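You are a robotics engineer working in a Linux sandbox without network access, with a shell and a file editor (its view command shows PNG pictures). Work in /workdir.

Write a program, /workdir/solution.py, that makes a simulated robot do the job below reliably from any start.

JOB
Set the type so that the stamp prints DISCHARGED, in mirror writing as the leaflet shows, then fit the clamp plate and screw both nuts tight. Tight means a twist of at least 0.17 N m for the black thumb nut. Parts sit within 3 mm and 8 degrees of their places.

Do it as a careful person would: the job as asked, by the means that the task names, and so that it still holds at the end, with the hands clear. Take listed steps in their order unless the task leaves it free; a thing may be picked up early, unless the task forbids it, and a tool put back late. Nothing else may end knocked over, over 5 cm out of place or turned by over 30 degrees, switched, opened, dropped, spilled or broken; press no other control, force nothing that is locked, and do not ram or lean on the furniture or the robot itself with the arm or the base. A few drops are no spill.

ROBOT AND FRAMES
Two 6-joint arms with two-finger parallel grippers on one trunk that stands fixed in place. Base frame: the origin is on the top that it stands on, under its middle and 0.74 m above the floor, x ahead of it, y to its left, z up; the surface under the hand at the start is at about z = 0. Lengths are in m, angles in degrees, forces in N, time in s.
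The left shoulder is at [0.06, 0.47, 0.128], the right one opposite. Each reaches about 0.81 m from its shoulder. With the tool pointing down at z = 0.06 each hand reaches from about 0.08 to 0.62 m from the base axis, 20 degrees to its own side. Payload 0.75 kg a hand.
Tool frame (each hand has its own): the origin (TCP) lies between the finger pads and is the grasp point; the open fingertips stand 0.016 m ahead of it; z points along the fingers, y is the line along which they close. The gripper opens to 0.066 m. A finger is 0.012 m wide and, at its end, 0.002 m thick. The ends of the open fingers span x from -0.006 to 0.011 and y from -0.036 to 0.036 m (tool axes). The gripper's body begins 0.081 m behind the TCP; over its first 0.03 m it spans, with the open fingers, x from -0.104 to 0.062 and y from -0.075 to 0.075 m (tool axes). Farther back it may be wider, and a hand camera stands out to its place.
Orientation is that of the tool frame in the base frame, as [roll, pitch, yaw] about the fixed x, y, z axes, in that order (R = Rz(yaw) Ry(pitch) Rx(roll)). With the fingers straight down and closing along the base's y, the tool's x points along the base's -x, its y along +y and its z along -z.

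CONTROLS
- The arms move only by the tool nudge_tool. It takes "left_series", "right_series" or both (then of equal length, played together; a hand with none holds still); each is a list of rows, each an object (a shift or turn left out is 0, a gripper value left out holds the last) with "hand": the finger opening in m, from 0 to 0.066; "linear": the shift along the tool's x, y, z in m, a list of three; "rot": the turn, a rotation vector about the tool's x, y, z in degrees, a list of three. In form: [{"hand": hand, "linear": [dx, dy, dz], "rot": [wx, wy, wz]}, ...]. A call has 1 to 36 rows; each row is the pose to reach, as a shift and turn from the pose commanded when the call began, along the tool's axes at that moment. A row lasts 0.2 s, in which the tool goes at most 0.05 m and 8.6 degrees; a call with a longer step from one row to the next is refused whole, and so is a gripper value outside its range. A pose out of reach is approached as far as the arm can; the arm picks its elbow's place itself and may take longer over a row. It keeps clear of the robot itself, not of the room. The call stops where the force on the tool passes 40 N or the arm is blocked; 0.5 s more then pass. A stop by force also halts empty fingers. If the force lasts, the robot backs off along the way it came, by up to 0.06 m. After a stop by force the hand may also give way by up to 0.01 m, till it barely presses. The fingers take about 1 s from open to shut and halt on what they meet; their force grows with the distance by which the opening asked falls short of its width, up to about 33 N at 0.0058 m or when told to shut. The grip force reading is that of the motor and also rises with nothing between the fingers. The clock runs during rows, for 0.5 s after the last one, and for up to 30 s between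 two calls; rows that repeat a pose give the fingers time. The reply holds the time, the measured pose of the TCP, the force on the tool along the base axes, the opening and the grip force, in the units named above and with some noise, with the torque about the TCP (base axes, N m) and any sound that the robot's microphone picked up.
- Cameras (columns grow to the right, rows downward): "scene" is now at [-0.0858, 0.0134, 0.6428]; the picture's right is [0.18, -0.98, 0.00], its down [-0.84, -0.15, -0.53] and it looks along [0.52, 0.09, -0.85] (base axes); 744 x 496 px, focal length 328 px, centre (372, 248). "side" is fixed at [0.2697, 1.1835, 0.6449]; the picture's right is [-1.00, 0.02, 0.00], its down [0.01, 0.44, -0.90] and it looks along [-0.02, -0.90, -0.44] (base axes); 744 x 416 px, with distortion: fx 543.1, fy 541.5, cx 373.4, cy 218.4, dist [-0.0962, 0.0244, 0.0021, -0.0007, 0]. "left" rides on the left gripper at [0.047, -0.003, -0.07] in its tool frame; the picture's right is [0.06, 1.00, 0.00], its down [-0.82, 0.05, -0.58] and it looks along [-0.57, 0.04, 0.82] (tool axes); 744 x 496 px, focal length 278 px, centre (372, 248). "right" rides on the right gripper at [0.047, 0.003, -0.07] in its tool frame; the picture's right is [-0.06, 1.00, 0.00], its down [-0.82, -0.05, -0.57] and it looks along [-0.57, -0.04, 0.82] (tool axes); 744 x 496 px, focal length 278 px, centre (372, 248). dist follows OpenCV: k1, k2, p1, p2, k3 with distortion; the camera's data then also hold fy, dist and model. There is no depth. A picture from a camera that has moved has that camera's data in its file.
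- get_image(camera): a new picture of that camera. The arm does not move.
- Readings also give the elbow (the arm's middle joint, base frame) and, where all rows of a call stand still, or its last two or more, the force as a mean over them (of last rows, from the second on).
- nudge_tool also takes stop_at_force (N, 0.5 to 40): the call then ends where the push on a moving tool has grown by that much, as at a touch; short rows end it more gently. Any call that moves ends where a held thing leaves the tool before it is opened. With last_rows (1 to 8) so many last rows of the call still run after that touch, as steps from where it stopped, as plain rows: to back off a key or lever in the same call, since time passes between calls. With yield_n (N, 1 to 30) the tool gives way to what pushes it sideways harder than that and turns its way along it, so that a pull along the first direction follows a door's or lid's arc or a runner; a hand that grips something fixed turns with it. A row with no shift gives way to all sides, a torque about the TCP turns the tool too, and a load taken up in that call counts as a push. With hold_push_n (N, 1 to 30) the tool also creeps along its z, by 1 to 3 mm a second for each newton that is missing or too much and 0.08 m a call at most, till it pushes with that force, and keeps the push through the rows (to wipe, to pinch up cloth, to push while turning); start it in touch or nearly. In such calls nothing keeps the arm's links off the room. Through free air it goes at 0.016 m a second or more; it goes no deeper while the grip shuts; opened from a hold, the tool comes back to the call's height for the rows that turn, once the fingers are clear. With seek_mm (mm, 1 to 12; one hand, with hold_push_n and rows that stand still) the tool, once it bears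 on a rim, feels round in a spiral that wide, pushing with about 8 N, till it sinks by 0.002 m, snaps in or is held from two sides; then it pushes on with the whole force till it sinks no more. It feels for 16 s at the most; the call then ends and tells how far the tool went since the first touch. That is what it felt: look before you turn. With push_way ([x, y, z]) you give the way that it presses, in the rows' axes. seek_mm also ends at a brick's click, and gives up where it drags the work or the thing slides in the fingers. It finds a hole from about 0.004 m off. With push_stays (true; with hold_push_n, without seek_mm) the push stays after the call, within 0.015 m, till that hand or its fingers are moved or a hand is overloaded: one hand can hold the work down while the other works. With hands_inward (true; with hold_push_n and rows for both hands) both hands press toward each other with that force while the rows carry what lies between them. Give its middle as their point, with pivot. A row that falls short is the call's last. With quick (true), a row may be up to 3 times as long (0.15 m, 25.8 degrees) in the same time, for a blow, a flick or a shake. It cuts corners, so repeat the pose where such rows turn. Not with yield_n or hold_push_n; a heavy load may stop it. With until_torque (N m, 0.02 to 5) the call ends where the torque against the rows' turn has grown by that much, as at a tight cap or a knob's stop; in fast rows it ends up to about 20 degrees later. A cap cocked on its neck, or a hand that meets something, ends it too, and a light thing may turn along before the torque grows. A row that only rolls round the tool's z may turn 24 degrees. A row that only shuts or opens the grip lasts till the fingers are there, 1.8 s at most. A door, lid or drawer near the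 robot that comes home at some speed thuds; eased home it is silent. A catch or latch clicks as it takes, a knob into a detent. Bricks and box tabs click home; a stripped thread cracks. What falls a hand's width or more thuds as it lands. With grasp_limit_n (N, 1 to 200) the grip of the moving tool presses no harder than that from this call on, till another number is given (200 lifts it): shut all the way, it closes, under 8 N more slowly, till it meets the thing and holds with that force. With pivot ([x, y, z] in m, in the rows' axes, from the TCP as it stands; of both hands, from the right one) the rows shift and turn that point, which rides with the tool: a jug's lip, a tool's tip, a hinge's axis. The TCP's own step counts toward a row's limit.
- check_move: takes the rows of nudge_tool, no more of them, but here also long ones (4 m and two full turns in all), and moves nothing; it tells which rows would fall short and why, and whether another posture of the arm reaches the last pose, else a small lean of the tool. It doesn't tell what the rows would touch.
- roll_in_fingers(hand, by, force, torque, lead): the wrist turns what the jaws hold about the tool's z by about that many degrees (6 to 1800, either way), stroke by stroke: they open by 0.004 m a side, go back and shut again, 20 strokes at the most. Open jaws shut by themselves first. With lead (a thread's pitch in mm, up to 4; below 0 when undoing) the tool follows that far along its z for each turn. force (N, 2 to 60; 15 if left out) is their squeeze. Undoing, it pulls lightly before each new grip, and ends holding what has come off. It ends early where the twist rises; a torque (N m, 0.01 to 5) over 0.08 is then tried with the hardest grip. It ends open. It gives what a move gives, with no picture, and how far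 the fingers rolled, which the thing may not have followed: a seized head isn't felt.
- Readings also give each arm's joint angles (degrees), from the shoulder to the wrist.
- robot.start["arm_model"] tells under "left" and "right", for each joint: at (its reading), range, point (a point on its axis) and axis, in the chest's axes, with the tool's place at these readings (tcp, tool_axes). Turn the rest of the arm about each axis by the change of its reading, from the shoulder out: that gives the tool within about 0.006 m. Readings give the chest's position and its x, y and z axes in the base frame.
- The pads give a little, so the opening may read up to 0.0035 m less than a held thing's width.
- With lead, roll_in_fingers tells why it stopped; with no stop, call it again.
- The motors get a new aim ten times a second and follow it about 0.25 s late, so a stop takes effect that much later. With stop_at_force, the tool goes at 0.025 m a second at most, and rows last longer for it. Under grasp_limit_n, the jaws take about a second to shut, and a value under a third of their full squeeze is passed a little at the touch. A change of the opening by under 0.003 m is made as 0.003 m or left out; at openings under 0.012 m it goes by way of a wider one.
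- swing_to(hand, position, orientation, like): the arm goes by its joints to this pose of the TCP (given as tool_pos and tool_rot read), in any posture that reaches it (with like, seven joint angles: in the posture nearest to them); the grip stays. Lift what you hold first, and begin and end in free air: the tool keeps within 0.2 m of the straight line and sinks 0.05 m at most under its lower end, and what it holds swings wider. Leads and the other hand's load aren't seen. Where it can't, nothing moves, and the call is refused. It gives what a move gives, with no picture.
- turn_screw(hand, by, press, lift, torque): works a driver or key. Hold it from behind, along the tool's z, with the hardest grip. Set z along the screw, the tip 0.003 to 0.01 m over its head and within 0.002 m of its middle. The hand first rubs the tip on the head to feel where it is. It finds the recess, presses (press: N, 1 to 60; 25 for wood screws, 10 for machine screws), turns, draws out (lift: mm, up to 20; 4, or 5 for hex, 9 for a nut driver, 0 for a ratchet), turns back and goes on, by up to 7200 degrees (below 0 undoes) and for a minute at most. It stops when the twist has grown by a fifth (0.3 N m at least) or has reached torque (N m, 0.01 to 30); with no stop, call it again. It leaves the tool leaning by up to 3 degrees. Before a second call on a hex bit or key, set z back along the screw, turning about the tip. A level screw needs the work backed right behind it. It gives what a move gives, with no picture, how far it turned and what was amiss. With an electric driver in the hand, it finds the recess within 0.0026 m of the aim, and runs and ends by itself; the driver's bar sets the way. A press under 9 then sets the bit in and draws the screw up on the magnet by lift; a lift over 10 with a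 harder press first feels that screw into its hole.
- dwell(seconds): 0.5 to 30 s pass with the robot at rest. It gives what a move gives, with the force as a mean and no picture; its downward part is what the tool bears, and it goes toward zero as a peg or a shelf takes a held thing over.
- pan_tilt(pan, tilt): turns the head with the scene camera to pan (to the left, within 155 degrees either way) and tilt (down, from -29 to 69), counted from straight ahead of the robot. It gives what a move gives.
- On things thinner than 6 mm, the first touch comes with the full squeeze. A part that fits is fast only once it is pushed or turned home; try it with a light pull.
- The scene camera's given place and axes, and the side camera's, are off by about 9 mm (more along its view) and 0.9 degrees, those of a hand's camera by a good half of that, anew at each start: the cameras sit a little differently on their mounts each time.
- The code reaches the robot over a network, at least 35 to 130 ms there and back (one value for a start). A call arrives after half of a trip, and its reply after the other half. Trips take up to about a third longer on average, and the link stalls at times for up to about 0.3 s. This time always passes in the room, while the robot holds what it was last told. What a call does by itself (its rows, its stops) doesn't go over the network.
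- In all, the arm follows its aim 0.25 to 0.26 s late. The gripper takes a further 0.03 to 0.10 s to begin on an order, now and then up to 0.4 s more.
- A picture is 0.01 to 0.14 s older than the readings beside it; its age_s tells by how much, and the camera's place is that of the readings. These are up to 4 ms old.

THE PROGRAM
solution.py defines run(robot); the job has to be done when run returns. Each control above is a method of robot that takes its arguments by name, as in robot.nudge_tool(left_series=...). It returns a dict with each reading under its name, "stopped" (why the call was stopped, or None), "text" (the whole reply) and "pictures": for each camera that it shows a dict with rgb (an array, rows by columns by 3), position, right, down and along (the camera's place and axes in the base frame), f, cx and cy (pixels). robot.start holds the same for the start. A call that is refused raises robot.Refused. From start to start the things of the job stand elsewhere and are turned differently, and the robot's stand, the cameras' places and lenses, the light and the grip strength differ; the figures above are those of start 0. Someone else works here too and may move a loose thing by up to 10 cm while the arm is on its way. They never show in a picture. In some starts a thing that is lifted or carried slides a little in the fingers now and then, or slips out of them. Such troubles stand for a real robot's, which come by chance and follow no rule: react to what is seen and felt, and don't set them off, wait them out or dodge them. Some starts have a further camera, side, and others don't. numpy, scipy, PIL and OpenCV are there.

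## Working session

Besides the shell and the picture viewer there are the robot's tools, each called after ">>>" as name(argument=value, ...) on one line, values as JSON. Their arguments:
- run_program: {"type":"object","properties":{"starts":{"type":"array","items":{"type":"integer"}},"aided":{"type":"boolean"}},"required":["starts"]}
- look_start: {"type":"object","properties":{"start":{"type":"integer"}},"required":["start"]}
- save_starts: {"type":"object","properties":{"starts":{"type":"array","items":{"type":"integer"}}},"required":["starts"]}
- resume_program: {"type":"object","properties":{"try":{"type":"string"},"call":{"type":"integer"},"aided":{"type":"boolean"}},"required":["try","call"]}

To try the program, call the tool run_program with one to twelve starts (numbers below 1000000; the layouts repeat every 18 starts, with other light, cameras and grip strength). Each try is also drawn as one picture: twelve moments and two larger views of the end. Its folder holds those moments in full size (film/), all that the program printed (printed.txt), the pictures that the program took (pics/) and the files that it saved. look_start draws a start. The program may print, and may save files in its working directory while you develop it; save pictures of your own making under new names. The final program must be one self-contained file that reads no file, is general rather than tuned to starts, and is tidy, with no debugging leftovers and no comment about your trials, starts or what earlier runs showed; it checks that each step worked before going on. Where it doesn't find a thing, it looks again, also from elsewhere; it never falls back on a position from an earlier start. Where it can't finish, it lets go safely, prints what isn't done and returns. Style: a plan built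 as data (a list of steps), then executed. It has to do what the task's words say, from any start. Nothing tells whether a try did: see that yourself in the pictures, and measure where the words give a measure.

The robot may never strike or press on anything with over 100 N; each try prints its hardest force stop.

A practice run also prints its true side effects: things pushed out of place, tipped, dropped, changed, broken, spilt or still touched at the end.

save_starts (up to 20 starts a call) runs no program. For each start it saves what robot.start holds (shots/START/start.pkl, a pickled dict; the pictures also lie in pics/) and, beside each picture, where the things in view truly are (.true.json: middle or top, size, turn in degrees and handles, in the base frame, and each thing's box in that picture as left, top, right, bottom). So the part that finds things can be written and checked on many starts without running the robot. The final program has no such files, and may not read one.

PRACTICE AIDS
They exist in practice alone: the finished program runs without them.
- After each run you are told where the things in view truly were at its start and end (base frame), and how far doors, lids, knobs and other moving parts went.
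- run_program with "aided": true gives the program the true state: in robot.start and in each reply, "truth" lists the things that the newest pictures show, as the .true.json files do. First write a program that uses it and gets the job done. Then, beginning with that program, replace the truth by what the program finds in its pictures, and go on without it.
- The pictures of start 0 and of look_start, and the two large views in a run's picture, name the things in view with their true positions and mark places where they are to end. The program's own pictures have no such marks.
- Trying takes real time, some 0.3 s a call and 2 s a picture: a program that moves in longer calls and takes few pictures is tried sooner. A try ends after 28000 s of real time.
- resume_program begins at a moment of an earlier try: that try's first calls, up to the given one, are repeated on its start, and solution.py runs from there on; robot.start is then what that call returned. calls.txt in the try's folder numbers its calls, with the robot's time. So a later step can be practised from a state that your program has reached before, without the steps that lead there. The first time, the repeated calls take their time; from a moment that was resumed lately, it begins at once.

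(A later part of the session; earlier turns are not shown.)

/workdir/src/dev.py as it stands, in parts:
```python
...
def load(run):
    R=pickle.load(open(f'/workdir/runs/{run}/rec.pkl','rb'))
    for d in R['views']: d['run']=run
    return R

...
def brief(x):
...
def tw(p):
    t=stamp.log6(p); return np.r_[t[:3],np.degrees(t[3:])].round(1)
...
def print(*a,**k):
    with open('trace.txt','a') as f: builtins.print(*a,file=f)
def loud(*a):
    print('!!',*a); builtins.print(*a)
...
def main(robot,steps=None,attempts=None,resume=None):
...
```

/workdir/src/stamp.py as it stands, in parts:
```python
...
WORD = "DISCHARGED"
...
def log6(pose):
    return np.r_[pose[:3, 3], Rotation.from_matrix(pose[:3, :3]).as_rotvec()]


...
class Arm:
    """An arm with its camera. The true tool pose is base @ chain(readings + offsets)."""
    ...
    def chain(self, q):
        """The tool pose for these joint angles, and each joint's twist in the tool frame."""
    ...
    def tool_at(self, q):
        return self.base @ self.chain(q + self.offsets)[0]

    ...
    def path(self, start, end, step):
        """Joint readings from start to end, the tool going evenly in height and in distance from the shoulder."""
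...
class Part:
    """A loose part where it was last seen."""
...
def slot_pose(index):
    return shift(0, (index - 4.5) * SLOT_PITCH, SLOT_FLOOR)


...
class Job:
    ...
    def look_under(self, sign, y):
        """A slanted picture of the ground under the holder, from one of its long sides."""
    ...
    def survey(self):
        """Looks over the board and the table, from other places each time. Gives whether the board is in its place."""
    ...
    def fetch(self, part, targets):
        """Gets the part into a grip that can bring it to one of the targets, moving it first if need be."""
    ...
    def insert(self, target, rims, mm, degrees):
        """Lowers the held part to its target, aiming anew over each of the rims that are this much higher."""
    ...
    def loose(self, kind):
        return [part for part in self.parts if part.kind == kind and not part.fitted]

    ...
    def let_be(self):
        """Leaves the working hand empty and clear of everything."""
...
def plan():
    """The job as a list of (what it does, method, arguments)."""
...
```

```bash
cd /workdir; awk '{print $1,$2,$4}' runs/047_start313/calls.txt | sed -n '300,480p' | awk '{printf "%s:%s:%s ", $1,$2,substr($3,1,5)} END{print ""}'; ls runs/047_start313/pics | grep -v json | tr '\n' ' ' | cut -c1-3000; cat src/dev.py; cat src/wrapper.py
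```

```text
300:515.1:nudge 301:516.9:nudge 302:517.0:get_i 303:523.8:nudge 304:524.0:check 305:524.1:check 306:532.0:nudge 307:533.6:nudge 308:534.4:swing 309:534.5:get_i 310:535.6:nudge 311:535.7:get_i 312:536.8:nudge 313:537.8:nudge 314:540.4:nudge 315:541.4:nudge 316:542.4:nudge 317:544.0:nudge 318:545.6:nudge 319:545.6:get_i 320:548.6:nudge 321:549.5:swing 322:549.5:get_i 323:551.4:nudge 324:551.5:get_i 325:552.6:nudge 326:553.6:nudge 327:554.6:nudge 328:555.6:nudge 329:556.6:nudge 330:557.6:nudge 331:558.6:nudge 332:559.6:nudge 333:561.2:nudge 334:562.4:nudge 335:563.2:swing 336:564.8:nudge 337:566.6:nudge 338:566.7:get_i 339:567.0:check 340:567.2:check 341:571.6:nudge 342:572.4:swing 343:572.5:get_i 344:573.6:nudge 345:573.7:get_i 346:574.8:nudge 347:576.7:nudge 348:577.7:nudge 349:579.3:nudge 350:580.9:nudge 351:581.0:get_i 352:585.4:nudge 353:586.2:swing 354:586.3:get_i 355:588.0:nudge 356:588.1:get_i 357:589.2:nudge 358:590.6:nudge 359:591.8:nudge 360:592.6:swing 361:594.2:nudge 362:596.0:nudge 363:596.1:get_i 364:602.2:nudge 365:602.3:check 366:602.5:check 367:602.6:check 368:602.8:check 369:603.0:check 370:603.1:check 371:603.3:check 372:603.5:check 373:603.6:check 374:603.8:check 375:604.0:check 376:604.2:check 377:604.4:check 378:604.5:check 379:604.7:check 380:609.2:nudge 381:610.0:swing 382:610.1:get_i 383:611.3:nudge 384:611.4:get_i 385:612.9:nudge 386:614.5:nudge 387:616.3:nudge 388:624.2:nudge 389:624.3:get_i 390:626.2:nudge 391:626.3:get_i 392:628.5:nudge 393:628.6:get_i 394:630.5:nudge 395:630.5:get_i 396:632.4:nudge 397:632.4:get_i 398:634.3:nudge 399:634.4:get_i 400:640.6:nudge 401:647.2:nudge 402:647.3:get_i 403:649.1:nudge 404:649.2:get_i 405:651.0:nudge 406:651.1:get_i 407:652.9:nudge 408:652.9:get_i 409:655.2:nudge 410:655.2:get_i 411:657.3:nudge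 412:657.4:get_i 413:659.2:nudge 414:659.2:get_i 415:661.0:nudge 416:661.1:get_i 417:664.9:nudge 418:665.0:check 419:671.9:nudge 420:672.0:get_i 421:672.2:check 422:673.8:nudge 423:675.6:nudge 424:681.8:nudge 425:681.9:get_i 426:683.7:nudge 427:683.8:get_i 428:685.6:nudge 429:685.7:get_i 430:687.7:nudge 431:687.8:get_i 432:689.9:nudge 433:690.0:get_i 434:691.8:nudge 435:691.9:get_i 436:693.7:nudge 437:693.8:get_i 438:699.8:nudge 439:705.9:nudge 440:706.0:get_i 441:707.7:nudge 442:707.8:get_i 443:709.6:nudge 444:709.7:get_i 445:711.7:nudge 446:711.8:get_i 447:713.6:nudge 448:713.7:get_i 449:715.7:nudge 450:715.8:get_i 451:717.6:nudge 452:717.7:get_i 453:722.6:nudge 454:722.7:check 455:729.6:nudge 456:729.7:get_i 457:729.9:check 458:731.5:nudge 459:733.2:nudge 460:739.1:nudge 461:739.2:get_i 462:741.2:nudge 463:741.3:get_i 464:743.3:nudge 465:743.4:get_i 466:745.2:nudge 467:745.3:get_i 468:747.4:nudge 469:747.5:get_i 470:749.3:nudge 471:749.4:get_i 472:751.2:nudge 473:751.3:get_i 474:757.9:nudge 475:763.8:nudge 476:763.9:get_i 477:765.7:nudge 478:765.8:get_i 479:767.6:nudge 480:767.7:get_i 
000_left.png 000_right.png 000_scene.png 000_side.png 008_scene.png 011_left.png 013_left.png 016_left.png 019_left.png 022_left.png 026_right.png 029_right.png 031_right.png 034_right.png 037_right.png 040_right.png 042_right.png 044_right.png 047_right.png 049_right.png 051_right.png 056_left.png 058_left.png 060_left.png 063_left.png 065_left.png 067_left.png 076_right.png 078_right.png 083_right.png 088_right.png 090_right.png 094_right.png 110_right.png 118_left.png 120_left.png 124_left.png 128_left.png 130_left.png 136_left.png 143_right.png 145_right.png 152_right.png 156_right.png 158_right.png 169_right.png 177_left.png 179_left.png 184_left.png 187_left.png 189_left.png 196_left.png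 202_left.png 204_left.png 210_left.png 215_left.png 217_left.png 222_left.png 227_left.png 229_left.png 234_left.png 237_left.png 239_left.png 254_left.png 262_right.png 264_right.png 269_right.png 274_right.png 276_right.png 288_right.png 296_left.png 298_left.png 303_left.png 306_left.png 308_left.png 316_left.png 322_right.png 324_right.png 328_right.png 332_right.png 334_right.png 339_right.png 346_left.png 349_left.png 357_left.png 360_left.png 362_left.png 377_left.png 382_left.png 384_left.png 390_left.png 393_left.png 395_left.png 403_left.png 422_right.png 424_right.png 429_right.png 431_right.png 434_right.png 436_right.png 438_right.png 440_right.png 443_left.png 445_left.png 447_left.png 449_left.png 451_left.png 453_left.png 455_left.png 457_left.png 462_right.png 468_right.png 470_right.png 472_right.png 474_right.png 476_right.png 478_right.png 480_right.png 484_left.png 486_left.png 488_left.png 490_left.png 492_left.png 494_left.png 496_left.png 500_right.png 506_right.png 508_right.png 511_right.png 513_right.png 515_right.png 517_right.png 519_right.png 522_left.png 524_left.png 526_left.png 528_left.png 530_left.png 532_left.png 534_left.png 539_right.png 545_right.png 547_right.png 549_right.png 551_right.png 553_right.png 555_right.png 558_left.png 560_left.png 562_left.png 564_left.png 566_left.png 569_left.png 571_left.png 573_left.png 577_right.png 583_right.png 585_right.png 587_right.png 589_right.png 591_right.png 593_right.png 595_right.png 599_left.png 601_left.png 603_left.png 605_left.png 607_left.png 609_left.png 611_left.png 615_right.png 621_right.png 623_right.png 625_right.png 627_right.png 629_right.png 631_right.png 633_right.png 637_left.png 639_left.png 641_left.png 643_left.png 645_left.png 647_left.png 649_left.png 653_right.png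 659_right.png 661_right.png 663_right.png 665_right.png 667_right.png 670_right.png 673_left.png 675_left.png 677_left.png 679_left.png 681_left.png 683_left.png 685_left.png 687_left.png 691_right.png 697_right.png 699_right.png 702_right.png 704_right.png 706_right.png 708_right.png 710_right.png 713_left.png 715_left.png 717_left.png 719_left.png 721_left.png 723_left.png 725_left.png 729_right.png 735_right.png 738_right.png 740_right.png 742_right.png 744_right.png 746_right.png 748_ri
import os,resource,pickle,time,sys,traceback,cv2,numpy as np
import stamp
np.set_printoptions(precision=2,suppress=True,linewidth=190)
class Rec:
    def __init__(s,robot):
        s._r=robot; s.start=robot.start; s.Refused=robot.Refused; s.n=0; s.log=[]; s.truth={}; s.views={}; s.tag=''
    def __getattr__(s,name):
        f=getattr(s._r,name)
        def call(**kw):
            s.n+=1
            r=f(**kw)
            if name=='get_image': s.last_truth=r.get('truth')
            s.log.append((s.n,name,{k:v for k,v in kw.items() if 'series' not in k},{k:v for k,v in r.items() if k not in('pictures','truth')}))
            return r
        return call
REC=None
_snap=stamp.Arm.snap
def meta(v):
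    d={k:x for k,x in v.__dict__.items() if k not in('gradient','edge_maps','layers','rgb','free')}
    d['free']=cv2.imencode('.png',v.free)[1]; return d
def snap(a):
    v=_snap(a); v.side=a.side; v.n=a.robot.n; v.tag=a.robot.tag; v.truth=a.robot.last_truth
    os.makedirs('views',exist_ok=True); cv2.imwrite(f'views/{v.n}.png',v.rgb,[cv2.IMWRITE_PNG_COMPRESSION,1])
    a.robot.views[v.n]=meta(v); return v
stamp.Arm.snap=snap
_place=stamp.Arm.place
def place(a,v,*x,**k):
    r=_place(a,v,*x,**k); job=a.robot.job; v.mount=a.mount
    v.grip=job.grip and (job.grip.part.kind,job.grip.part.letter,job.grip.held)
    a.robot.views[v.n]=meta(v); return r
stamp.Arm.place=place
_read=stamp.Arm.read
def read(a,reply):
    a.reply=reply; return _read(a,reply)
stamp.Arm.read=read
def dump(rec,**extra):
    pickle.dump(dict(views=list(rec.views.values()),log=rec.log,**extra),open('rec.pkl','wb'))
def view_of(d):
    rgb=cv2.imdecode(d['rgb'],-1) if 'rgb' in d else cv2.imread(f"/workdir/runs/{d['run']}/views/{d['n']}.png")
    v=stamp.View(rgb,d['focal'],d['pose']); v.free=cv2.imdecode(d['free'],-1)
    for k in d:
        if k not in('rgb','free'): setattr(v,k,d[k])
    return v
def load(run):
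    R=pickle.load(open(f'/workdir/runs/{run}/rec.pkl','rb'))
    for d in R['views']: d['run']=run
    return R

def truths(R):
    out={}
    for th in [d['truth'] for d in R['views']]+[R['scene']['truth']]:
        for t in th or []:
            if 'slug' in t['name'] or 'nut' in t['name']:
                p=np.array(t['centre'])*1e3-R['H']; n=t['name'].split()[1].upper() if 'slug' in t['name'] else 'nut'
                if abs(p[1])<500: out[n,round(p[0]/8),round(p[1]/8)]=(n,p,t['yaw']+90,t['tilt'])
    L=[]
    for o in out.values():
        if all(np.linalg.norm(o[1]-l[1])>5 for l in L): L.append(o)
    return L

# ---- tracing
def brief(x):
    if isinstance(x,stamp.Part): return f"<{x.kind} {x.letter} {x.middle.round(1)} hd{stamp.heading(x.pose):.0f} ln{stamp.lean(x.pose):.0f} s{x.score:.2f}>"
    if isinstance(x,stamp.Grip): return f"<grip {x.arm.side} ax{x.axis} op{x.opening} {brief(x.part)} held {tw(x.held)}>"
    if isinstance(x,stamp.Arm): return x.side
    if isinstance(x,stamp.View): return f"<view n{x.n} s{getattr(x,'score',0):.2f}>"
    if isinstance(x,np.ndarray) and x.shape==(4,4): return f"P{x[:3,3].round(1)}h{stamp.heading(x):.0f}l{stamp.lean(x):.0f}"
    if isinstance(x,(list,tuple)): return '['+' '.join(brief(y) for y in x)+']'
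    if isinstance(x,(float,np.floating)): return f'{x:.2f}'
    return str(x)[:60]
def tw(p):
    t=stamp.log6(p); return np.r_[t[:3],np.degrees(t[3:])].round(1)
DEPTH=[0]
import builtins
def print(*a,**k):
    with open('trace.txt','a') as f: builtins.print(*a,file=f)
def loud(*a):
    print('!!',*a); builtins.print(*a)
stamp.print=loud
def trace(cls,name,after=None,before=True):
    f=getattr(cls,name)
    def g(s,*a,**k):
        rob=s.robot; t0=time.process_time()
        if before: print(' '*DEPTH[0]+f"[{rob.n}] {name} "+' '.join(brief(x) for x in a))
        DEPTH[0]+=1; old=rob.tag; rob.tag=name
        try: r=f(s,*a,**k)
        finally: DEPTH[0]-=1; rob.tag=old
        if after: print(' '*DEPTH[0]+f"[{rob.n}] {name} -> {after(s,r,*a)}"+(f" cpu{time.process_time()-t0:.0f}" if time.process_time()-t0>3 else ''))
        return r
    g.__name__=name; setattr(cls,name,g)
def instrument():
    J=stamp.Job; A=stamp.Arm
    trace(J,'calibrate',lambda s,r,side:f"off {np.degrees(s.arms[side].offsets).round(1)} n{len(s.arms[side].sightings)}",False)
    trace(J,'survey',lambda s,r:'\n    '+'\n    '.join(brief(p) for p in s.parts if not p.fitted),False)
    pass
    trace(J,'fetch',lambda s,r,*a:brief(r)); trace(J,'take',lambda s,r,g:f'{tw(g.held)} s{g.part.score:.2f}'); trace(J,'put_down'); trace(J,'recover')
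    trace(J,'see_resting',lambda s,r,p,v:brief(p)+brief(v[-1]),False)
    hd=lambda s:f"{tw(s.grip.held)} s{s.grip.part.score:.2f} w{s.grip.arm.opening:.1f} "
    trace(J,'still_held',lambda s,r,v:f"{r} "+hd(s)+brief(v),False); trace(J,'study_held',lambda s,r:hd(s),False)
    trace(A,'seek',lambda s,r,*a:f"{r} {s.tool[:3,3].round(1)} "+str([v for k,v in s.reply.items() if 'since' in k])+(s.reply['stopped'] or '')[28:60],False)
    trace(A,'twist',lambda s,r,*a:f"{a[0]:.0f} {r and r[:60]} j7 {np.degrees(s.q[5]):.1f} Mz{s.reply[s.side+'_moment'][2]} F{s.force.round(1)} {s.tool[:3,3].round(1)} w{s.opening:.1f}",False)
    trace(J,'see_holder',lambda s,r,v:f'{tw(r)} {brief(v)}',False)
    trace(A,'lower',lambda s,r,*a:f"{r:.1f} {'STOP' if s.reply['stopped'] else ''} F{s.force.round(1)} err{(s.tool[:3,3]-a[0][:3,3]).round(1)}",False)
    trace(A,'settle',lambda s,r,*a:f"{r} {tw(inv(a[0])@s.tool)}",False)
    _ss=J.see_seated
    def ss(s,part,seat,views):
        seen=stamp.fit_resting(part.at(seat),views,0.7,2); r=_ss(s,part,seat,views)
        print(' '*DEPTH[0]+f"[{s.robot.n}] seated {r} s{seen.score:.2f} {tw(inv(seat)@seen.pose)}"); return r
    J.see_seated=ss
    trace(A,'touch',lambda s,r,*a:f"{r:.1f}",False)
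    _rl=stamp.read_letter
    def rl(views,x,y,z,*a):
        r=_rl(views,x,y,z,*a)
        if sys._getframe(1).f_code.co_name=='misprints': print(f"   read {r[1]} m{r[2]:.2f} l{r[3]:.2f} hd{stamp.heading(r[0]):.0f} {(r[0][:2,3]-(x,y)).round(1)}")
        return r
    stamp.read_letter=rl
    trace(J,'drag',lambda s,r,*a:r); trace(A,'wipe',lambda s,r,*a:f"{tw(inv(a[0])@s.tool)} {s.tool[:3,3].round(1)}",False)
    trace(A,'allows',lambda s,r,*a:r,False)
    for n in ('straighten','check_type','fit_plate','start_nut','tighten_nut','check_all'):
        if hasattr(J,n): trace(J,n,lambda s,r,*a:'ok')
from numpy.linalg import inv,norm
def state(job):
    d={k:v for k,v in job.__dict__.items() if k!='robot'}; return d
_play=stamp.Arm.play
def play(a,aims,*x,**k):
    q0=a.q; aim0=a.aim; r=_play(a,aims,*x,**k)
    a.robot.plays.append((a.robot.n,a.side,a.robot.tag,q0,aim0,aims[-1],a.q,len(aims),r,a.lag.copy())); return r
stamp.Arm.play=play
def save_state(job):
    rob=job.robot; job.robot=None
    for a in job.arms.values(): a.robot=None; a.finger_sightings=[]; a.reply={k:v for k,v in a.reply.items() if k not in('pictures','truth')}
    pickle.dump(job,open(f'state_{rob.n}.pkl','wb'))
    job.robot=rob
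    for a in job.arms.values(): a.robot=rob
def main(robot,steps=None,attempts=None,resume=None):
    instrument(); rob=Rec(robot); rob.plays=[]
    if resume:
        job=pickle.load(open('/workdir/runs/%s/state_%d.pkl'%resume,'rb')); job.robot=rob; rob.n=resume[1]
        for a in job.arms.values(): a.robot=rob
        for p in job.parts: p.solid=stamp.SOLIDS[p.kind]
    else: job=stamp.Job(rob)
    rob.job=job
    def saving(name,f):
        def g(job,*a):
            if job.surveys: save_state(job); print(f"== [{rob.n}] {name} t={max(a.reply['t'] for a in job.arms.values()):.0f}")
            return f(job,*a)
        return g
    steps=[(n,saving(n,getattr(stamp.Job,f.__name__)),a) for n,f,a in (steps or stamp.plan())]
    try: stamp.execute(job,steps,**({'attempts':attempts} if attempts else {}))
    except Exception: loud(traceback.format_exc()[-900:])
    finally: dump(rob,plays=rob.plays); save_state(job); print('cpu',round(time.process_time()),'rss',resource.getrusage(0).ru_maxrss//1024)

# ---- fault injection (practice only): opens the jaws in mid-carry
def inject(robot,chances,seed=0,most=None):
    rng=np.random.default_rng([seed,int(abs(sum(robot.start['left_joint angles']))*1000),int(robot.start['pictures']['scene']['rgb'].sum())%100000])
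    S=dict(grip=None,left=None,count={})
    inner=stamp.Arm.play
    def play(a,aims,opening=None,**k):
        g=a.robot.job.grip
        if g is None or g.arm is not a or opening is not None or k: return inner(a,aims,opening,**k)
        if g is not S['grip']:
            kind=g.part.kind
            go=rng.random()<chances.get(kind,0) and S['count'].get(kind,0)<(most or {}).get(kind,99)
            S.update(grip=g,left=int(rng.integers(6,26 if kind=='nut' else 36)) if go else None)
        if S['left'] is None: return inner(a,aims)
        if S['left']>len(aims):
            S['left']-=len(aims); return inner(a,aims)
        n=max(S['left'],1); S['left']=None; S['count'][g.part.kind]=S['count'].get(g.part.kind,0)+1
        inner(a,aims[:n]); inner(a,[a.aim]*4,g.width+(12 if g.part.kind=='slug' else 5)); inner(a,[a.aim]*4,0)
        loud(f'DROP {g.part.kind} {g.part.letter} at {g.part.at(a.tool@g.held).middle.round()} w{a.opening:.0f}')
        a.lose_command()
        return 'dropped on purpose'
    stamp.Arm.play=play

def inject_over_holder(robot,chance,most,seed=0):
    rng=np.random.default_rng([seed,int(abs(sum(robot.start['left_joint angles']))*1000)])
    S=dict(grip=None,go=False,count=0)
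    inner=stamp.Arm.play
    def play(a,aims,opening=None,**k):
        g=a.robot.job.grip
        if g is None or g.arm is not a or opening is not None or k or g.part.kind!='slug': return inner(a,aims,opening,**k)
        if g is not S['grip']: S.update(grip=g,go=rng.random()<chance and S['count']<most)
        P=np.array([a.tool_at(q)[:3,3] for q in aims]); zone=np.flatnonzero((abs(P[:,0])<35)&(abs(P[:,1])<80)&(P[:,2]>128))
        if not S['go'] or not len(zone): return inner(a,aims)
        n=int(rng.choice(zone))+1; S['go']=False; S['count']+=1
        inner(a,aims[:n]); inner(a,[a.aim]*4,g.width+12); inner(a,[a.aim]*4,0)
        print(f'!! DROP {g.part.kind} {g.part.letter} at {g.part.at(a.tool@g.held).middle.round()} w{a.opening:.0f}')
        a.lose_command()
        return 'forced'
    stamp.Arm.play=play
import sys; sys.path.insert(0,'/workdir/src')
import dev,stamp
def run(robot): dev.main(robot,stamp.plan(),5)
```

View /workdir/runs/047_start313/film.png

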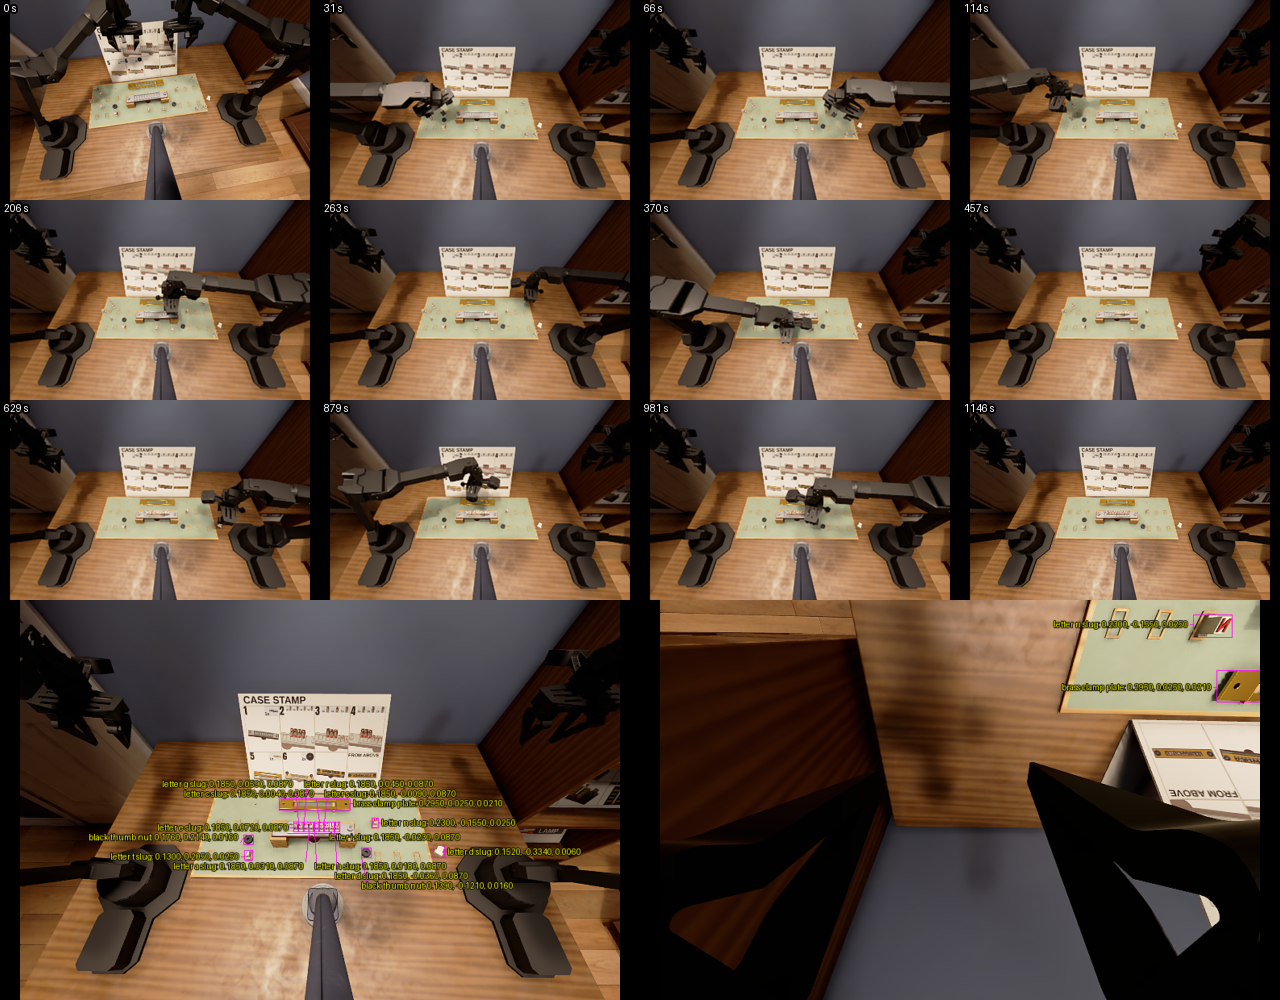

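```bash
cd /workdir && cat > solution.py <<'E'
import sys; sys.path.insert(0,'/workdir/src')
import dev,stamp,numpy as np
from stamp import *
_mv=Arm.move
def mv(a,*p,**k):
    try: return _mv(a,*p,**k)
    finally:
        if a.robot.tag in('survey','take') and a.robot.job.surveys>1:
            dev.print('   move',a.side,dev.brief(p[-1]),'miss',dev.tw(inv(p[-1])@a.tool),'q',np.degrees(a.q).round(1),'aim',np.degrees(a.aim).round(1))
Arm.move=mv
def probe(job):
    for p in sorted(job.loose('slug'),key=lambda p:min(norm((p.middle-a.shoulder)[:2]) for a in job.arms.values())):
        if not p.letter:
            job.fetch(p,[]); break
Job.probe=probe
def again(job):
    try: job.survey()
    except job.robot.Refused as e: dev.loud('refused',e); job.let_be(); job.surveys=0; job.survey(); job.surveys=2
Job.again=again
def run(robot): dev.main(robot,stamp.plan()[:4]+[('again',again,()),('probe',probe,())],1)
E
```

```text
(no output)
```

>>> run_program(starts=[313,314])

```text
start 313: the program ran to its end; ended at 323 s after 171 calls; force stops 0; side effects: none; picture: runs/048_start313/film.png
truly, at the start (base frame, m): letter d slug middle [0.152, -0.334, 0.006], turned 127.0 degrees; letter i slug middle [0.306, 0.326, 0.025], turned 24.0 degrees; letter s slug middle [0.288, -0.261, 0.025], turned -102.0 degrees; letter c slug middle [0.18, 0.286, 0.025], turned -158.0 degrees; letter h slug middle [0.124, 0.026, 0.025], turned 77.0 degrees; letter a slug middle [0.094, -0.286, 0.025], turned -128.0 degrees; letter r slug middle [0.265, 0.294, 0.025], turned -56.0 degrees; letter g slug middle [0.115, -0.06, 0.025], turned -100.0 degrees; letter e slug middle [0.227, 0.345, 0.025], turned -167.0 degrees; letter d slug middle [0.093,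 -0.24, 0.025], turned -109.0 degrees; brass clamp plate middle [0.295, 0.025, 0.021], turned -90.0 degrees; black thumb nut middle [0.176, 0.214, 0.016], turned -161.0 degrees; black thumb nut middle [0.139, -0.121, 0.016], turned 179.0 degrees; stamp leaflet middle [0.445, 0.025, 0.133], turned -90.0 degrees; letter n slug middle [0.23, -0.155, 0.025], turned -90.0 degrees; stamp holder middle [0.185, 0.025, 0.053], turned -90.0 degrees
truly, at the end (base frame, m): letter d slug middle [0.173, -0.245, 0.025], turned -61.0 degrees; letter i slug middle [0.306, 0.326, 0.025], turned 24.0 degrees; letter s slug middle [0.288, -0.261, 0.025], turned -102.0 degrees; letter c slug middle [0.18, 0.286, 0.025], turned -158.0 degrees; letter h slug middle [0.124, 0.026, 0.025], turned 77.0 degrees; letter a slug middle [0.094, -0.286, 0.025], turned -128.0 degrees; letter r slug middle [0.265, 0.294, 0.025], turned -56.0 degrees; letter g slug middle [0.115, -0.06, 0.025], turned -100.0 degrees; letter e slug middle [0.227, 0.345, 0.025], turned -167.0 degrees; letter d slug middle [0.093, -0.24, 0.025], turned -109.0 degrees; brass clamp plate middle [0.295, 0.025, 0.021], turned -90.0 degrees; black thumb nut middle [0.176, 0.214, 0.016], turned -161.0 degrees; black thumb nut middle [0.139, -0.121, 0.016], turned 179.0 degrees; letter n slug middle [0.23, -0.155, 0.025], turned -90.0 degrees; stamp holder middle [0.185, 0.025, 0.053], turned -90.0 degrees; stamp board middle [0.205, 0.025, 0.032], turned -90.0 degrees

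start 314: the program ran to its end; ended at 319 s after 145 calls; force stops 0; side effects: none; picture: runs/048_start314/film.png
truly, at the start (base frame, m): letter d slug middle [0.406, -0.253, 0.01], turned 163.0 degrees; letter i slug middle [0.244, 0.325, 0.006], turned -59.0 degrees; letter s slug middle [0.322, -0.278, 0.025], turned -165.0 degrees; letter c slug middle [0.177, 0.296, 0.016], turned -104.0 degrees; letter h slug middle [0.261, 0.125, 0.025], turned -104.0 degrees; letter a slug middle [0.353, -0.293, 0.025], turned 24.0 degrees; letter r slug middle [0.34, 0.229, 0.025], turned 34.0 degrees; letter g slug middle [0.336, -0.16, 0.025], turned -124.0 degrees; letter e slug middle [0.249, 0.201, 0.025], turned -34.0 degrees; letter d slug middle [0.229, -0.272, 0.025], turned -91.0 degrees; brass clamp plate middle [0.345, -0.025, 0.021], turned -90.0 degrees; black thumb nut middle [0.159, 0.09, 0.016], turned -117.0 degrees; black thumb nut middle [0.297, -0.023, 0.016], turned -153.0 degrees; stamp holder middle [0.235, -0.025, 0.053], turned -90.0 degrees; letter n slug middle [0.28, -0.205, 0.025], turned -90.0 degrees; stamp leaflet middle [0.495, -0.025, 0.133], turned -90.0 degrees
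truly, at the end (base frame, m): letter d slug middle [0.406, -0.253, 0.01], turned 163.0 degrees; letter i slug middle [0.244, 0.325, 0.006], turned -59.0 degrees; letter s slug middle [0.322, -0.278, 0.025], turned -165.0 degrees; letter c slug middle [0.228, 0.26, 0.025], turned -90.0 degrees; letter h slug middle [0.261, 0.125, 0.025], turned -104.0 degrees; letter a slug middle [0.353, -0.293, 0.025], turned 24.0 degrees; letter r slug middle [0.34, 0.229, 0.025], turned 34.0 degrees; letter g slug middle [0.336, -0.16, 0.025], turned -124.0 degrees; letter e slug middle [0.249, 0.201, 0.025], turned -34.0 degrees; letter d slug middle [0.229, -0.272, 0.025], turned -91.0 degrees; brass clamp plate middle [0.345, -0.025, 0.021], turned -90.0 degrees; black thumb nut middle [0.159, 0.09, 0.016], turned -117.0 degrees; black thumb nut middle [0.297, -0.023, 0.016], turned -153.0 degrees; letter t slug middle [0.18, 0.155, 0.025], turned -90.0 degrees; stamp holder middle [0.235, -0.025, 0.053], turned -90.0 degrees; stamp board middle [0.255, -0.025, 0.032], turned -90.0 degrees
```

```bash
cd /workdir && grep -v "^    <" runs/048_start313/trace.txt | cut -c1-220 | tail -60
```

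```text
 [99] allows -> False
 [100] allows -> False
 [101] allows -> False
 [102] allows -> False
 [103] allows -> False
 [104] allows -> False
 [105] allows -> False
 [106] allows -> False
 [107] allows -> False
 [108] allows -> False
 [109] allows -> False
 [110] allows -> False
 [111] allows -> False
 [112] allows -> False
 [113] allows -> False
 [114] allows -> False
 [115] allows -> False
 [116] allows -> False
 [117] allows -> False
 [118] allows -> True
 [119] allows -> True
 [119] take <grip right ax2 op40.0 <slug None [ -34.2 -359.1    5.5] hd56 ln90 s0.77> held [   3.    15.    11.7    0.   127.2 -127.3]>
   move right P[ -31.5 -357.3   72.2]h-124l180 miss [-0.6 -1.9 -0.2  0.2 -0.1  0.4] q [ 55.1 -28.3 148.3  -1.6  61.    2.8] aim [ 55.2 -28.3 148.3  -1.6  61.    2.7]
  [122] see_resting -> <slug None [ -34.3 -359.2    5.6] hd57 ln90 s0.58><view n122 s0.76>
   move right P[ -31.6 -357.3   39.3]h-123l180 miss [-0.1 -0.5 -2.2 -0.  -0.1  0. ] q [ 55.3 -23.6 152.2  -1.4  52.3   1.8] aim [ 55.8 -23.1 152.3  -1.2  51.6   1.6]
  [124] see_resting -> <slug None [ -34.4 -359.2    5.8] hd56 ln90 s0.61><view n124 s0.73>
  [124] settle -> True [ 0.6 -0.2 -1.2 -0.2  0.6 -1.1]
  [125] lower -> 0.1  F[-0.1  0.3  0.9] err[1.2 0.6 0.1]
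  [126] settle -> True [ 0.1  0.1 -0.  -0.   0.6 -0.1]
   move right P[ -31.3 -357.5   53.4]h-124l180 miss [-0.1  0.3  0.2 -0.  -0.2 -0.5] q [ 55.7 -25.7 150.9  -1.6  55.6   3.6] aim [ 55.8 -26.1 149.7  -1.5  55.9   3.6]
 [129] take -> [   3.6   14.9   11.8    1.1  126.9 -126.9] s0.43
 [129] put_down P[ -10.  -286.    15.5]h0l90
  [132] still_held -> True [   3.5   14.8   11.8    1.3  126.9 -126.9] s0.61 w28.8 <view n132 s0.79>
  [134] still_held -> True [   3.4   14.8   11.8    1.5  126.7 -126.8] s0.61 w28.8 <view n134 s0.75>
   [135] lower -> 3.1 STOP F[-0.6  0.4  6. ] err[0.6 1.2 3.1]
  [135] touch -> 1.1
  [139] see_resting -> <slug None [  -8.4 -299.2   15.7] hd-1 ln90 s0.60><view n139 s0.79>
 [140] allows -> False
 [141] allows -> False
 [142] allows -> False
 [143] allows -> False
 [144] allows -> True
 [145] allows -> True
 [145] take <grip right ax0 op26.0 <slug None [  -8.4 -299.2   15.7] hd-1 ln90 s0.60> held [  -5.    -0.    26.9 -105.3  105.5  -36.2]>
   move right P[  -8.5 -309.7   83.3]h-91l128 miss [ 0.2  0.4  0.9 -0.2  0.7 -0.8] q [  15.1  -27.5  163.5   67.8   54.8 -120.2] aim [  14.1  -27.4  163.7   68.5   55.6 -120.8]
  [148] see_resting -> <slug None [  -8.4 -299.7   15.6] hd-0 ln90 s0.66><view n148 s0.73>
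   move right P[  -8.5 -310.3   50.1]h-90l128 miss [ 0.3  0.5 -0.6  0.   0.4 -0.6] q [  13.6  -16.4  166.7   78.3   52.1 -138.5] aim [  13.1  -15.7  166.6   79.1   52.3 -139.1]
  [150] see_resting -> <slug None [  -8.3 -299.5   15.4] hd-0 ln91 s0.69><view n150 s0.62>
  [152] settle -> True [ 0.3  0.5  0.5 -0.   0.1 -0.1]
  [153] lower -> 0.3  F[0.  0.6 1.4] err[ 1.9 -0.9  0.3]
  [155] settle -> True [ 0.2  0.4 -0.3 -0.6  0.4  0. ]
   move right P[  -8.6 -310.1   63.6]h-90l128 miss [-2.1 -0.8 -1.6  0.1 -0.  -0.6] q [  13.4  -21.4  165.1   73.1   54.2 -130.4] aim [  13.6  -21.4  164.3   74.1   54.1 -131.1]
 [158] take -> [  -5.5    0.    27.4 -105.1  105.1  -36.7] s0.54
 [158] put_down P[ -10. -270.   10.]h30l0
  [161] still_held -> True [  -5.4   -0.    27.4 -105.2  105.4  -36.4] s0.60 w15.0 <view n161 s0.77>
  [163] still_held -> True [  -5.3   -0.    27.5 -105.4  105.5  -36.3] s0.56 w15.0 <view n163 s0.74>
   [164] lower -> 2.2 STOP F[-0.7  0.6 -0.3] err[-0.4 -0.3  2.2]
  [164] touch -> 0.2
[171] fetch -> None cpu6
cpu 96 rss 518
```

```bash
cd /workdir && grep -v "^    <" runs/048_start313/trace.txt | grep -v "allows -> False" | cut -c1-200 | sed -n '17,34p'; echo; grep -v "^    <" runs/048_start314/trace.txt | grep -v "allows -> False" | cut -c1-200 | sed -n '20,44p'
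```

```text
   move right P[ -45. -285.  150.]h-105l180 miss [-1.7 -0.6  0.8  0.  -0.1 -0.1] q [ 68.8 -22.5 128.2  -1.4  75.4  -2.5] aim [ 68.9 -23.3 127.7  -1.4  75.7  -2.4]
   move right P[  35. -355.  150.]h-105l180 miss [-0.6  0.  -0.4  0.1 -0.1 -0.1] q [ 41.4 -25.2 129.9  -1.3  76.2 -30.1] aim [ 41.2 -25.5 129.4  -1.3  76.2 -30.1]
   move right P[  75. -425.  150.]h-105l180 miss [-0.3  2.2 -0.  -0.1 -0.  -0.2] q [ 20.1 -25.5 130.2  -1.1  76.4 -51.5] aim [ 19.7 -25.6 129.5  -1.2  76.2 -51.6]
 [82] allows -> True
   move right P[ 95. -20.  90.]h-90l180 miss [ 1.1 -0.9  0.9  0.   0.1  0.3] q [ 65.2  37.4  60.9  -1.5  83.  -20.9] aim [ 64.9  37.2  60.7  -1.5  82.9 -20.7]
 [85] allows -> True
   move right P[-95. -20.  90.]h-90l180 miss [ 0.6 -3.5  2.4  0.   0.1  0.5] q [86.  27.  79.1 -1.4 75.2  0.1] aim [86.1 26.7 78.8 -1.6 75.3  0.5]
   move right P[ 114.3 -492.8  283. ]h-176l179 miss [-0.1  1.2  0.3 -0.   0.2 -0.5] q [  0.7 -21.6 101.6  -0.1 100.2  -0.1] aim [  0.5 -22.2 101.1  -0.1 100.1   0.1]
 [89] allows -> True
   move left P[95. 20. 90.]h90l180 miss [-0.6 -0.3  2.7  0.2  0.1  0.3] q [ 60.3  26.   79.8   6.9  74.  -29.4] aim [ 60.5  25.4  79.8   6.9  73.9 -29.5]
 [92] allows -> True
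   move left P[-95.  20.  90.]h90l180 miss [ 0.8 -0.2 -0.9 -0.   0.1  0.4] q [83.8 15.7 95.2  6.6 68.7 -5.8] aim [84.1 15.6 95.1  6.7 68.4 -5.7]
[94] survey -> 
== [94] probe t=212
[94] fetch <slug None [ -34.2 -359.1    5.5] hd56 ln90 s0.77> []
 [118] allows -> True
 [119] allows -> True
 [119] take <grip right ax2 op40.0 <slug None [ -34.2 -359.1    5.5] hd56 ln90 s0.77> held [   3.    15.    11.7    0.   127.2 -127.3]>

 [82] allows -> True
   move right P[ 95. -20.  90.]h-90l180 miss [ 2.2 -1.   1.5 -0.1  0.3  0.4] q [ 59.4  32.4  69.4  -3.8  77.1 -27.7] aim [ 59.4  32.2  69.1  -3.8  76.9 -27.7]
 [85] allows -> True
   move right P[-95. -20.  90.]h-90l180 miss [ 0.7  0.6  0.1 -0.1  0.2 -0.1] q [81.4 19.2 90.7 -3.6 68.9 -6.2] aim [81.5 19.1 90.6 -3.7 68.5 -6.2]
   move right P[  66.2 -439.6  279.6]h-177l176 miss [ 0.1  0.8  1.8 -0.   0.2 -0.1] q [  0.7 -21.5 102.1  -0.1  99.7   0.5] aim [  0.4 -22.1 101.2  -0.1  99.8   0.4]
 [89] allows -> True
   move left P[95. 20. 90.]h90l180 miss [ 0.1 -1.8  5.2  0.1  0.2  0.4] q [ 60.3  43.   51.1   0.   86.8 -31.9] aim [ 60.5  42.7  50.1   0.1  87.3 -31.8]
 [92] allows -> True
   move left P[-95.  20.  90.]h90l180 miss [ 0.2 -1.   1.4 -0.   0.2  0.3] q [ 80.2  27.7  77.2   0.   76.1 -11.9] aim [ 80.3  27.3  76.9   0.1  75.9 -11.8]
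[94] survey -> 
== [94] probe t=214
[94] fetch <slug None [-58.2 321.1  15.7] hd-156 ln90 s0.76> []
 [95] allows -> True
 [96] allows -> True
 [96] take <grip left ax0 op26.0 <slug None [-58.2 321.1  15.7] hd-156 ln90 s0.76> held [ 22.   -0.   11.7 -69.3 -69.4  69.1]>
   move left P[-61.6 328.6  82.4]h-66l180 miss [-0.2  1.6 -1.7 -0.1  0.1  0.2] q [ 55.3 -22.8 141.5   0.2  61.8 167.5] aim [ 55.3 -22.4 141.4   0.3  61.3 167.2]
  [100] see_resting -> <slug None [-57.9 320.7  15.8] hd-155 ln90 s0.74><view n100 s0.80>
   move left P[-61.3 328.2  49.6]h-65l180 miss [ 1.6 -1.2 -1.1  0.2  0.2 -0.1] q [ 55.  -17.4 144.8  -0.2  53.2 168. ] aim [ 54.8 -17.4 144.9  -0.1  53.1 168.2]
  [102] see_resting -> <slug None [-57.8 320.7  16.1] hd-156 ln89 s0.73><view n102 s0.79>
  [104] settle -> True [-0.4 -0.1  0.4  0.2 -0.1  0. ]
  [105] lower -> 1.2  F[-0.6  0.1  1.9] err[ 1.  -1.1  1.2]
  [106] settle -> True [ 0.3 -0.4 -1.   0.  -0.   0.1]
   move left P[-61.7 327.4  63.8]h-66l179 miss [-0.  -0.  -1.  -0.   0.2  0. ] q [ 55.2 -19.3 143.1   0.3  57.6 167.3] aim [ 55.2 -19.8 142.    0.2  57.6 167.5]
 [109] take -> [ 21.2   0.   12.9 -69.9 -69.9  68.8] s0.58
 [109] put_down P[-10.  299.   15.5]h0l90
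```

```bash
cd /workdir && ls runs/048_start313/*.pkl && cat runs/047_start313/pics/462_right.json && cat > /tmp/t48.py <<'E'
import sys,pickle; sys.path[:0]=['/workdir/src']
import numpy as np, stamp, dev
from stamp import *
from builtins import print
job=pickle.load(open('/workdir/runs/048_start313/state_94.pkl','rb'))
job.parts=[]
for i in range(9):
    p=Part('slug',slot_pose(i),WORD[i]); p.fitted=True; job.parts.append(p)
def play(a,aims,opening=None,**k):
    last=a.command; worst=[]
    for aim in aims:
        c=a.chain(aim)[0]; s=log6(inv(last)@c); worst.append((norm(s[:3]),np.degrees(norm(s[3:])))); last=c
    print(a.side,len(aims),'first',np.round(worst[0],1),'max',np.max(worst,0).round(1))
    a.aim=aims[-1]; a.command=last; a.q=a.goal
_f=Arm.follow
def follow(a,readings,*x,**k):
    a.goal=readings[-1]; print('  to',dev.brief(a.tool_at(a.goal)),np.degrees(a.goal).round()); return _f(a,readings,*x,**k)
Arm.play=play; Arm.follow=follow; Arm.allows=lambda a,*p:True; Job.look=lambda j,a:None; Arm.synchronise=lambda a:None
for y in(-45,45):
    for s in(1,-1): job.look_under(s,y)
E
OMP_NUM_THREADS=1 python /tmp/t48.py
```

```text
runs/048_start313/rec.pkl
runs/048_start313/state_171.pkl
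runs/048_start313/state_52.pkl
runs/048_start313/state_94.pkl
{"position": [0.2765, -0.0408, 0.168], "right": [-0.9919, 0.1238, -0.0283], "down": [0.0883, 0.833, 0.5462], "along": [0.0912, 0.5392, -0.8372], "f": 277.8, "cx": 372.0, "cy": 248.0, "age_s": 0.03}  to P[116.1 452.  283.4]h180l173 [  0. -22. 102.   0. 100.  -0.]
left 32 first [36.1  1.9] max [36.1  3.3]
  to P[ 95. -20.  90.]h-90l180 [ 65.  37.  61.  -1.  83. -21.]
right 31 first [1.2 0.5] max [35.1  3.8]
  to P[-95. -20.  90.]h-90l180 [86. 27. 79. -1. 76.  0.]
right 14 first [40.8  2.6] max [40.8  2.6]
  to P[ 114.3 -492.8  283. ]h-176l179 [  0. -22. 102.  -0. 100.   0.]
right 35 first [38.2  2.5] max [38.2  4.2]
  to P[95. 20. 90.]h90l180 [ 60.  26.  80.   7.  74. -29.]
left 29 first [0. 0.] max [25.5  4.3]
  to P[-95.  20.  90.]h90l180 [84. 16. 95.  7. 69. -6.]
left 15 first [38.3  2.3] max [38.3  2.3]
```

View /workdir/runs/047_start313/pics/462_right.png

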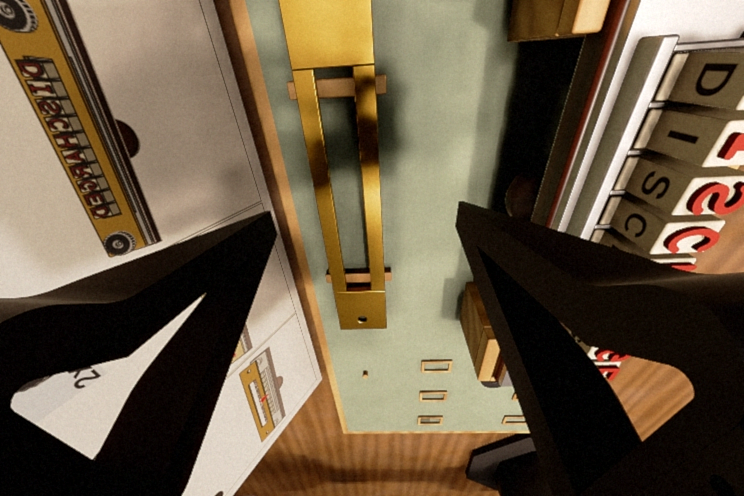

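```bash
cd /workdir && cat > solution.py <<'E'
def run(robot):
    print(robot.start["text"][:1500])
E
awk '{print $1,$2,$4}' runs/047_start314/calls.txt | sed -n '150,330p' | awk '{printf "%s:%s:%s ", $1,$2,substr($3,1,2)} END{print ""}'
```

```text
150:297.1:nu 151:297.2:ge 152:304.5:nu 153:305.3:sw 154:305.4:ge 155:307.3:nu 156:307.4:ge 157:308.5:nu 158:309.6:nu 159:311.2:nu 160:312.5:nu 161:313.3:sw 162:314.9:nu 163:316.7:nu 164:316.9:ge 165:325.0:nu 166:326.8:nu 167:327.0:ch 168:327.2:ch 169:335.1:nu 170:336.9:nu 171:337.8:sw 172:337.9:ge 173:339.0:nu 174:339.1:ge 175:340.2:nu 176:341.2:nu 177:343.2:nu 178:344.8:nu 179:346.4:nu 180:346.5:ge 181:354.6:nu 182:356.8:nu 183:357.6:sw 184:357.7:ge 185:359.5:nu 186:359.6:ge 187:361.8:nu 188:362.6:sw 189:364.2:nu 190:366.1:nu 191:366.2:ge 192:366.5:ch 193:366.7:ch 194:374.6:nu 195:376.9:nu 196:377.7:sw 197:377.8:ge 198:378.9:nu 199:379.0:ge 200:380.1:nu 201:381.1:nu 202:382.1:nu 203:383.2:nu 204:385.4:nu 205:387.1:nu 206:388.9:nu 207:389.7:sw 208:397.6:nu 209:401.9:nu 210:402.0:ge 211:403.8:nu 212:403.9:ge 213:406.0:nu 214:406.1:ge 215:408.1:nu 216:408.2:ge 217:410.1:nu 218:410.2:ge 219:412.1:nu 220:412.2:ge 221:414.0:nu 222:414.1:ge 223:420.4:nu 224:426.7:nu 225:426.8:ge 226:428.6:nu 227:428.7:ge 228:430.6:nu 229:430.7:ge 230:432.6:nu 231:432.7:ge 232:434.7:nu 233:434.9:ge 234:436.9:nu 235:437.0:ge 236:438.9:nu 237:439.1:ge 238:439.4:ch 239:445.3:nu 240:445.4:ge 241:445.7:ch 242:449.3:nu 243:449.4:ge 244:456.3:nu 245:456.4:ch 246:463.3:nu 247:463.4:ge 248:463.7:ch 249:467.4:nu 250:467.5:ge 251:497.6:ch 252:497.8:ch 253:502.9:nu 254:503.8:sw 255:504.0:ge 256:505.1:nu 257:505.2:ge 258:507.1:nu 259:508.1:nu 260:509.8:nu 261:511.4:nu 262:511.5:ge 263:515.9:nu 264:516.8:sw 265:516.9:ge 266:518.6:nu 267:518.7:ge 268:520.6:nu 269:521.5:sw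 270:523.1:nu 271:525.0:nu 272:528.2:nu 273:528.3:ge 274:533.2:nu 275:533.4:ge 276:533.7:ch 277:533.9:ch 278:538.5:nu 279:539.3:sw 280:539.5:ge 281:540.6:nu 282:540.8:ge 283:542.7:nu 284:544.5:nu 285:546.2:nu 286:546.3:ge 287:551.0:nu 288:551.9:sw 289:552.0:ge 290:553.9:nu 291:554.0:ge 292:555.2:nu 293:556.2:nu 294:557.2:nu 295:558.5:nu 296:559.5:nu 297:560.3:sw 298:562.0:nu 299:563.8:nu 300:563.9:ge 301:564.3:ch 302:564.5:ch 303:571.6:nu 304:572.4:sw 305:572.5:ge 306:573.6:nu 307:573.7:ge 308:575.7:nu 309:577.3:nu 310:578.9:nu 311:579.1:ge 312:586.3:nu 313:587.1:sw 314:587.2:ge 315:589.2:nu 316:589.3:ge 317:592.3:nu 318:592.5:ge 319:595.3:nu 320:595.4:ge 321:598.1:nu 322:598.2:ge 323:603.9:nu 324:604.8:sw 325:604.9:ge 326:606.9:nu 327:607.0:ge 328:608.1:nu 329:609.1:nu 330:610.1:nu 
```

>>> resume_program(try="047_start313", call=385)

```text
start 313: the program ran to its end; ended at 613 s after 0 calls; force stops 0; side effects: none; picture: runs/049_start313/film.png
truly, at the start (base frame, m): letter d slug middle [0.152, -0.334, 0.006], turned 127.0 degrees; letter i slug middle [0.306, 0.326, 0.025], turned 24.0 degrees; letter s slug middle [0.288, -0.261, 0.025], turned -102.0 degrees; letter c slug middle [0.18, 0.286, 0.025], turned -158.0 degrees; letter h slug middle [0.124, 0.026, 0.025], turned 77.0 degrees; letter a slug middle [0.094, -0.286, 0.025], turned -128.0 degrees; letter r slug middle [0.265, 0.294, 0.025], turned -56.0 degrees; letter g slug middle [0.115, -0.06, 0.025], turned -100.0 degrees; letter e slug middle [0.227, 0.345, 0.025], turned -167.0 degrees; letter d slug middle [0.093, -0.24, 0.025], turned -109.0 degrees; brass clamp plate middle [0.295, 0.025, 0.021], turned -90.0 degrees; black thumb nut middle [0.176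, 0.214, 0.016], turned -161.0 degrees; black thumb nut middle [0.139, -0.121, 0.016], turned 179.0 degrees; stamp leaflet middle [0.445, 0.025, 0.133], turned -90.0 degrees; letter n slug middle [0.23, -0.155, 0.025], turned -90.0 degrees; stamp holder middle [0.185, 0.025, 0.053], turned -90.0 degrees
truly, at the end (base frame, m): letter d slug middle [0.152, -0.334, 0.006], turned 127.0 degrees; letter i slug middle [0.185, -0.023, 0.087], turned -90.0 degrees; letter s slug middle [0.185, -0.009, 0.087], turned 90.0 degrees; letter c slug middle [0.185, 0.004, 0.087], turned -90.0 degrees; letter h slug middle [0.185, 0.018, 0.087], turned -90.0 degrees; letter a slug middle [0.185, 0.031, 0.087], turned -90.0 degrees; letter r slug middle [0.185, 0.045, 0.087], turned -90.0 degrees; letter g slug middle [0.185, 0.059, 0.087], turned -90.0 degrees; letter e slug middle [0.185, 0.072, 0.087], turned -90.0 degrees; letter d slug middle [0.185, -0.036, 0.087], turned -90.0 degrees; brass clamp plate middle [0.295, 0.025, 0.021], turned -90.0 degrees; black thumb nut middle [0.176, 0.214, 0.016], turned -161.0 degrees; black thumb nut middle [0.139, -0.121, 0.016], turned 179.0 degrees; letter n slug middle [0.23, -0.155, 0.025], turned -90.0 degrees; stamp holder middle [0.185, 0.025, 0.053], turned -90.0 degrees; stamp board middle [0.205, 0.025, 0.032], turned -90.0 degrees
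t: 612.9
left_tool_pos: [0.2987, 0.4679, 0.2808]
left_tool_rot: [-179.7, 0.1, 179.4]
left_wrist_force: [0.0, -0.1, 0.8]
left_moment: [0.01, -0.04, 0.01]
left_gripper_width: 0.0259
left_gripper_force: 0.0
left_joint angles: [0.2, -21.9, 0.0, 102.0, 0.3, 99.9, -0.3]
left_elbow: [0.0029, 0.47, 0.429]
right_tool_pos: [0.1654, -0.3458, 0.029]
right_tool_rot: [-176.3, -37.9, 143.4]
right_wrist_force: [0.4, 0.2, 0.8]
right_moment: [-0.01, 0.05, 0.02]
right_gripper_width: 0.0259
right_gripper_force: 0.0
right_joint angles: [16.2, -2.7, 0.0, 147.1, 29.3, 66.7, 32.2]
right_elbow: [0.104, -0.457, 0.43]
right hand out of reach, approached as far as the arm can: row 4 (row 4: the arm would meet the robot's body; short by 0.007 m and 0.0 degrees)
right joints allow a turn about the tool's z of: [140.0, -10.0]
chest position: [-0.0001, -0.0001, 0.128]
chest axes: [[1.0, 0.0, 0.0], [0.0, 1.0, 0.0], [0.0, 0.0, 1.0]]
head pan, tilt: [0.0, 58.0]
```

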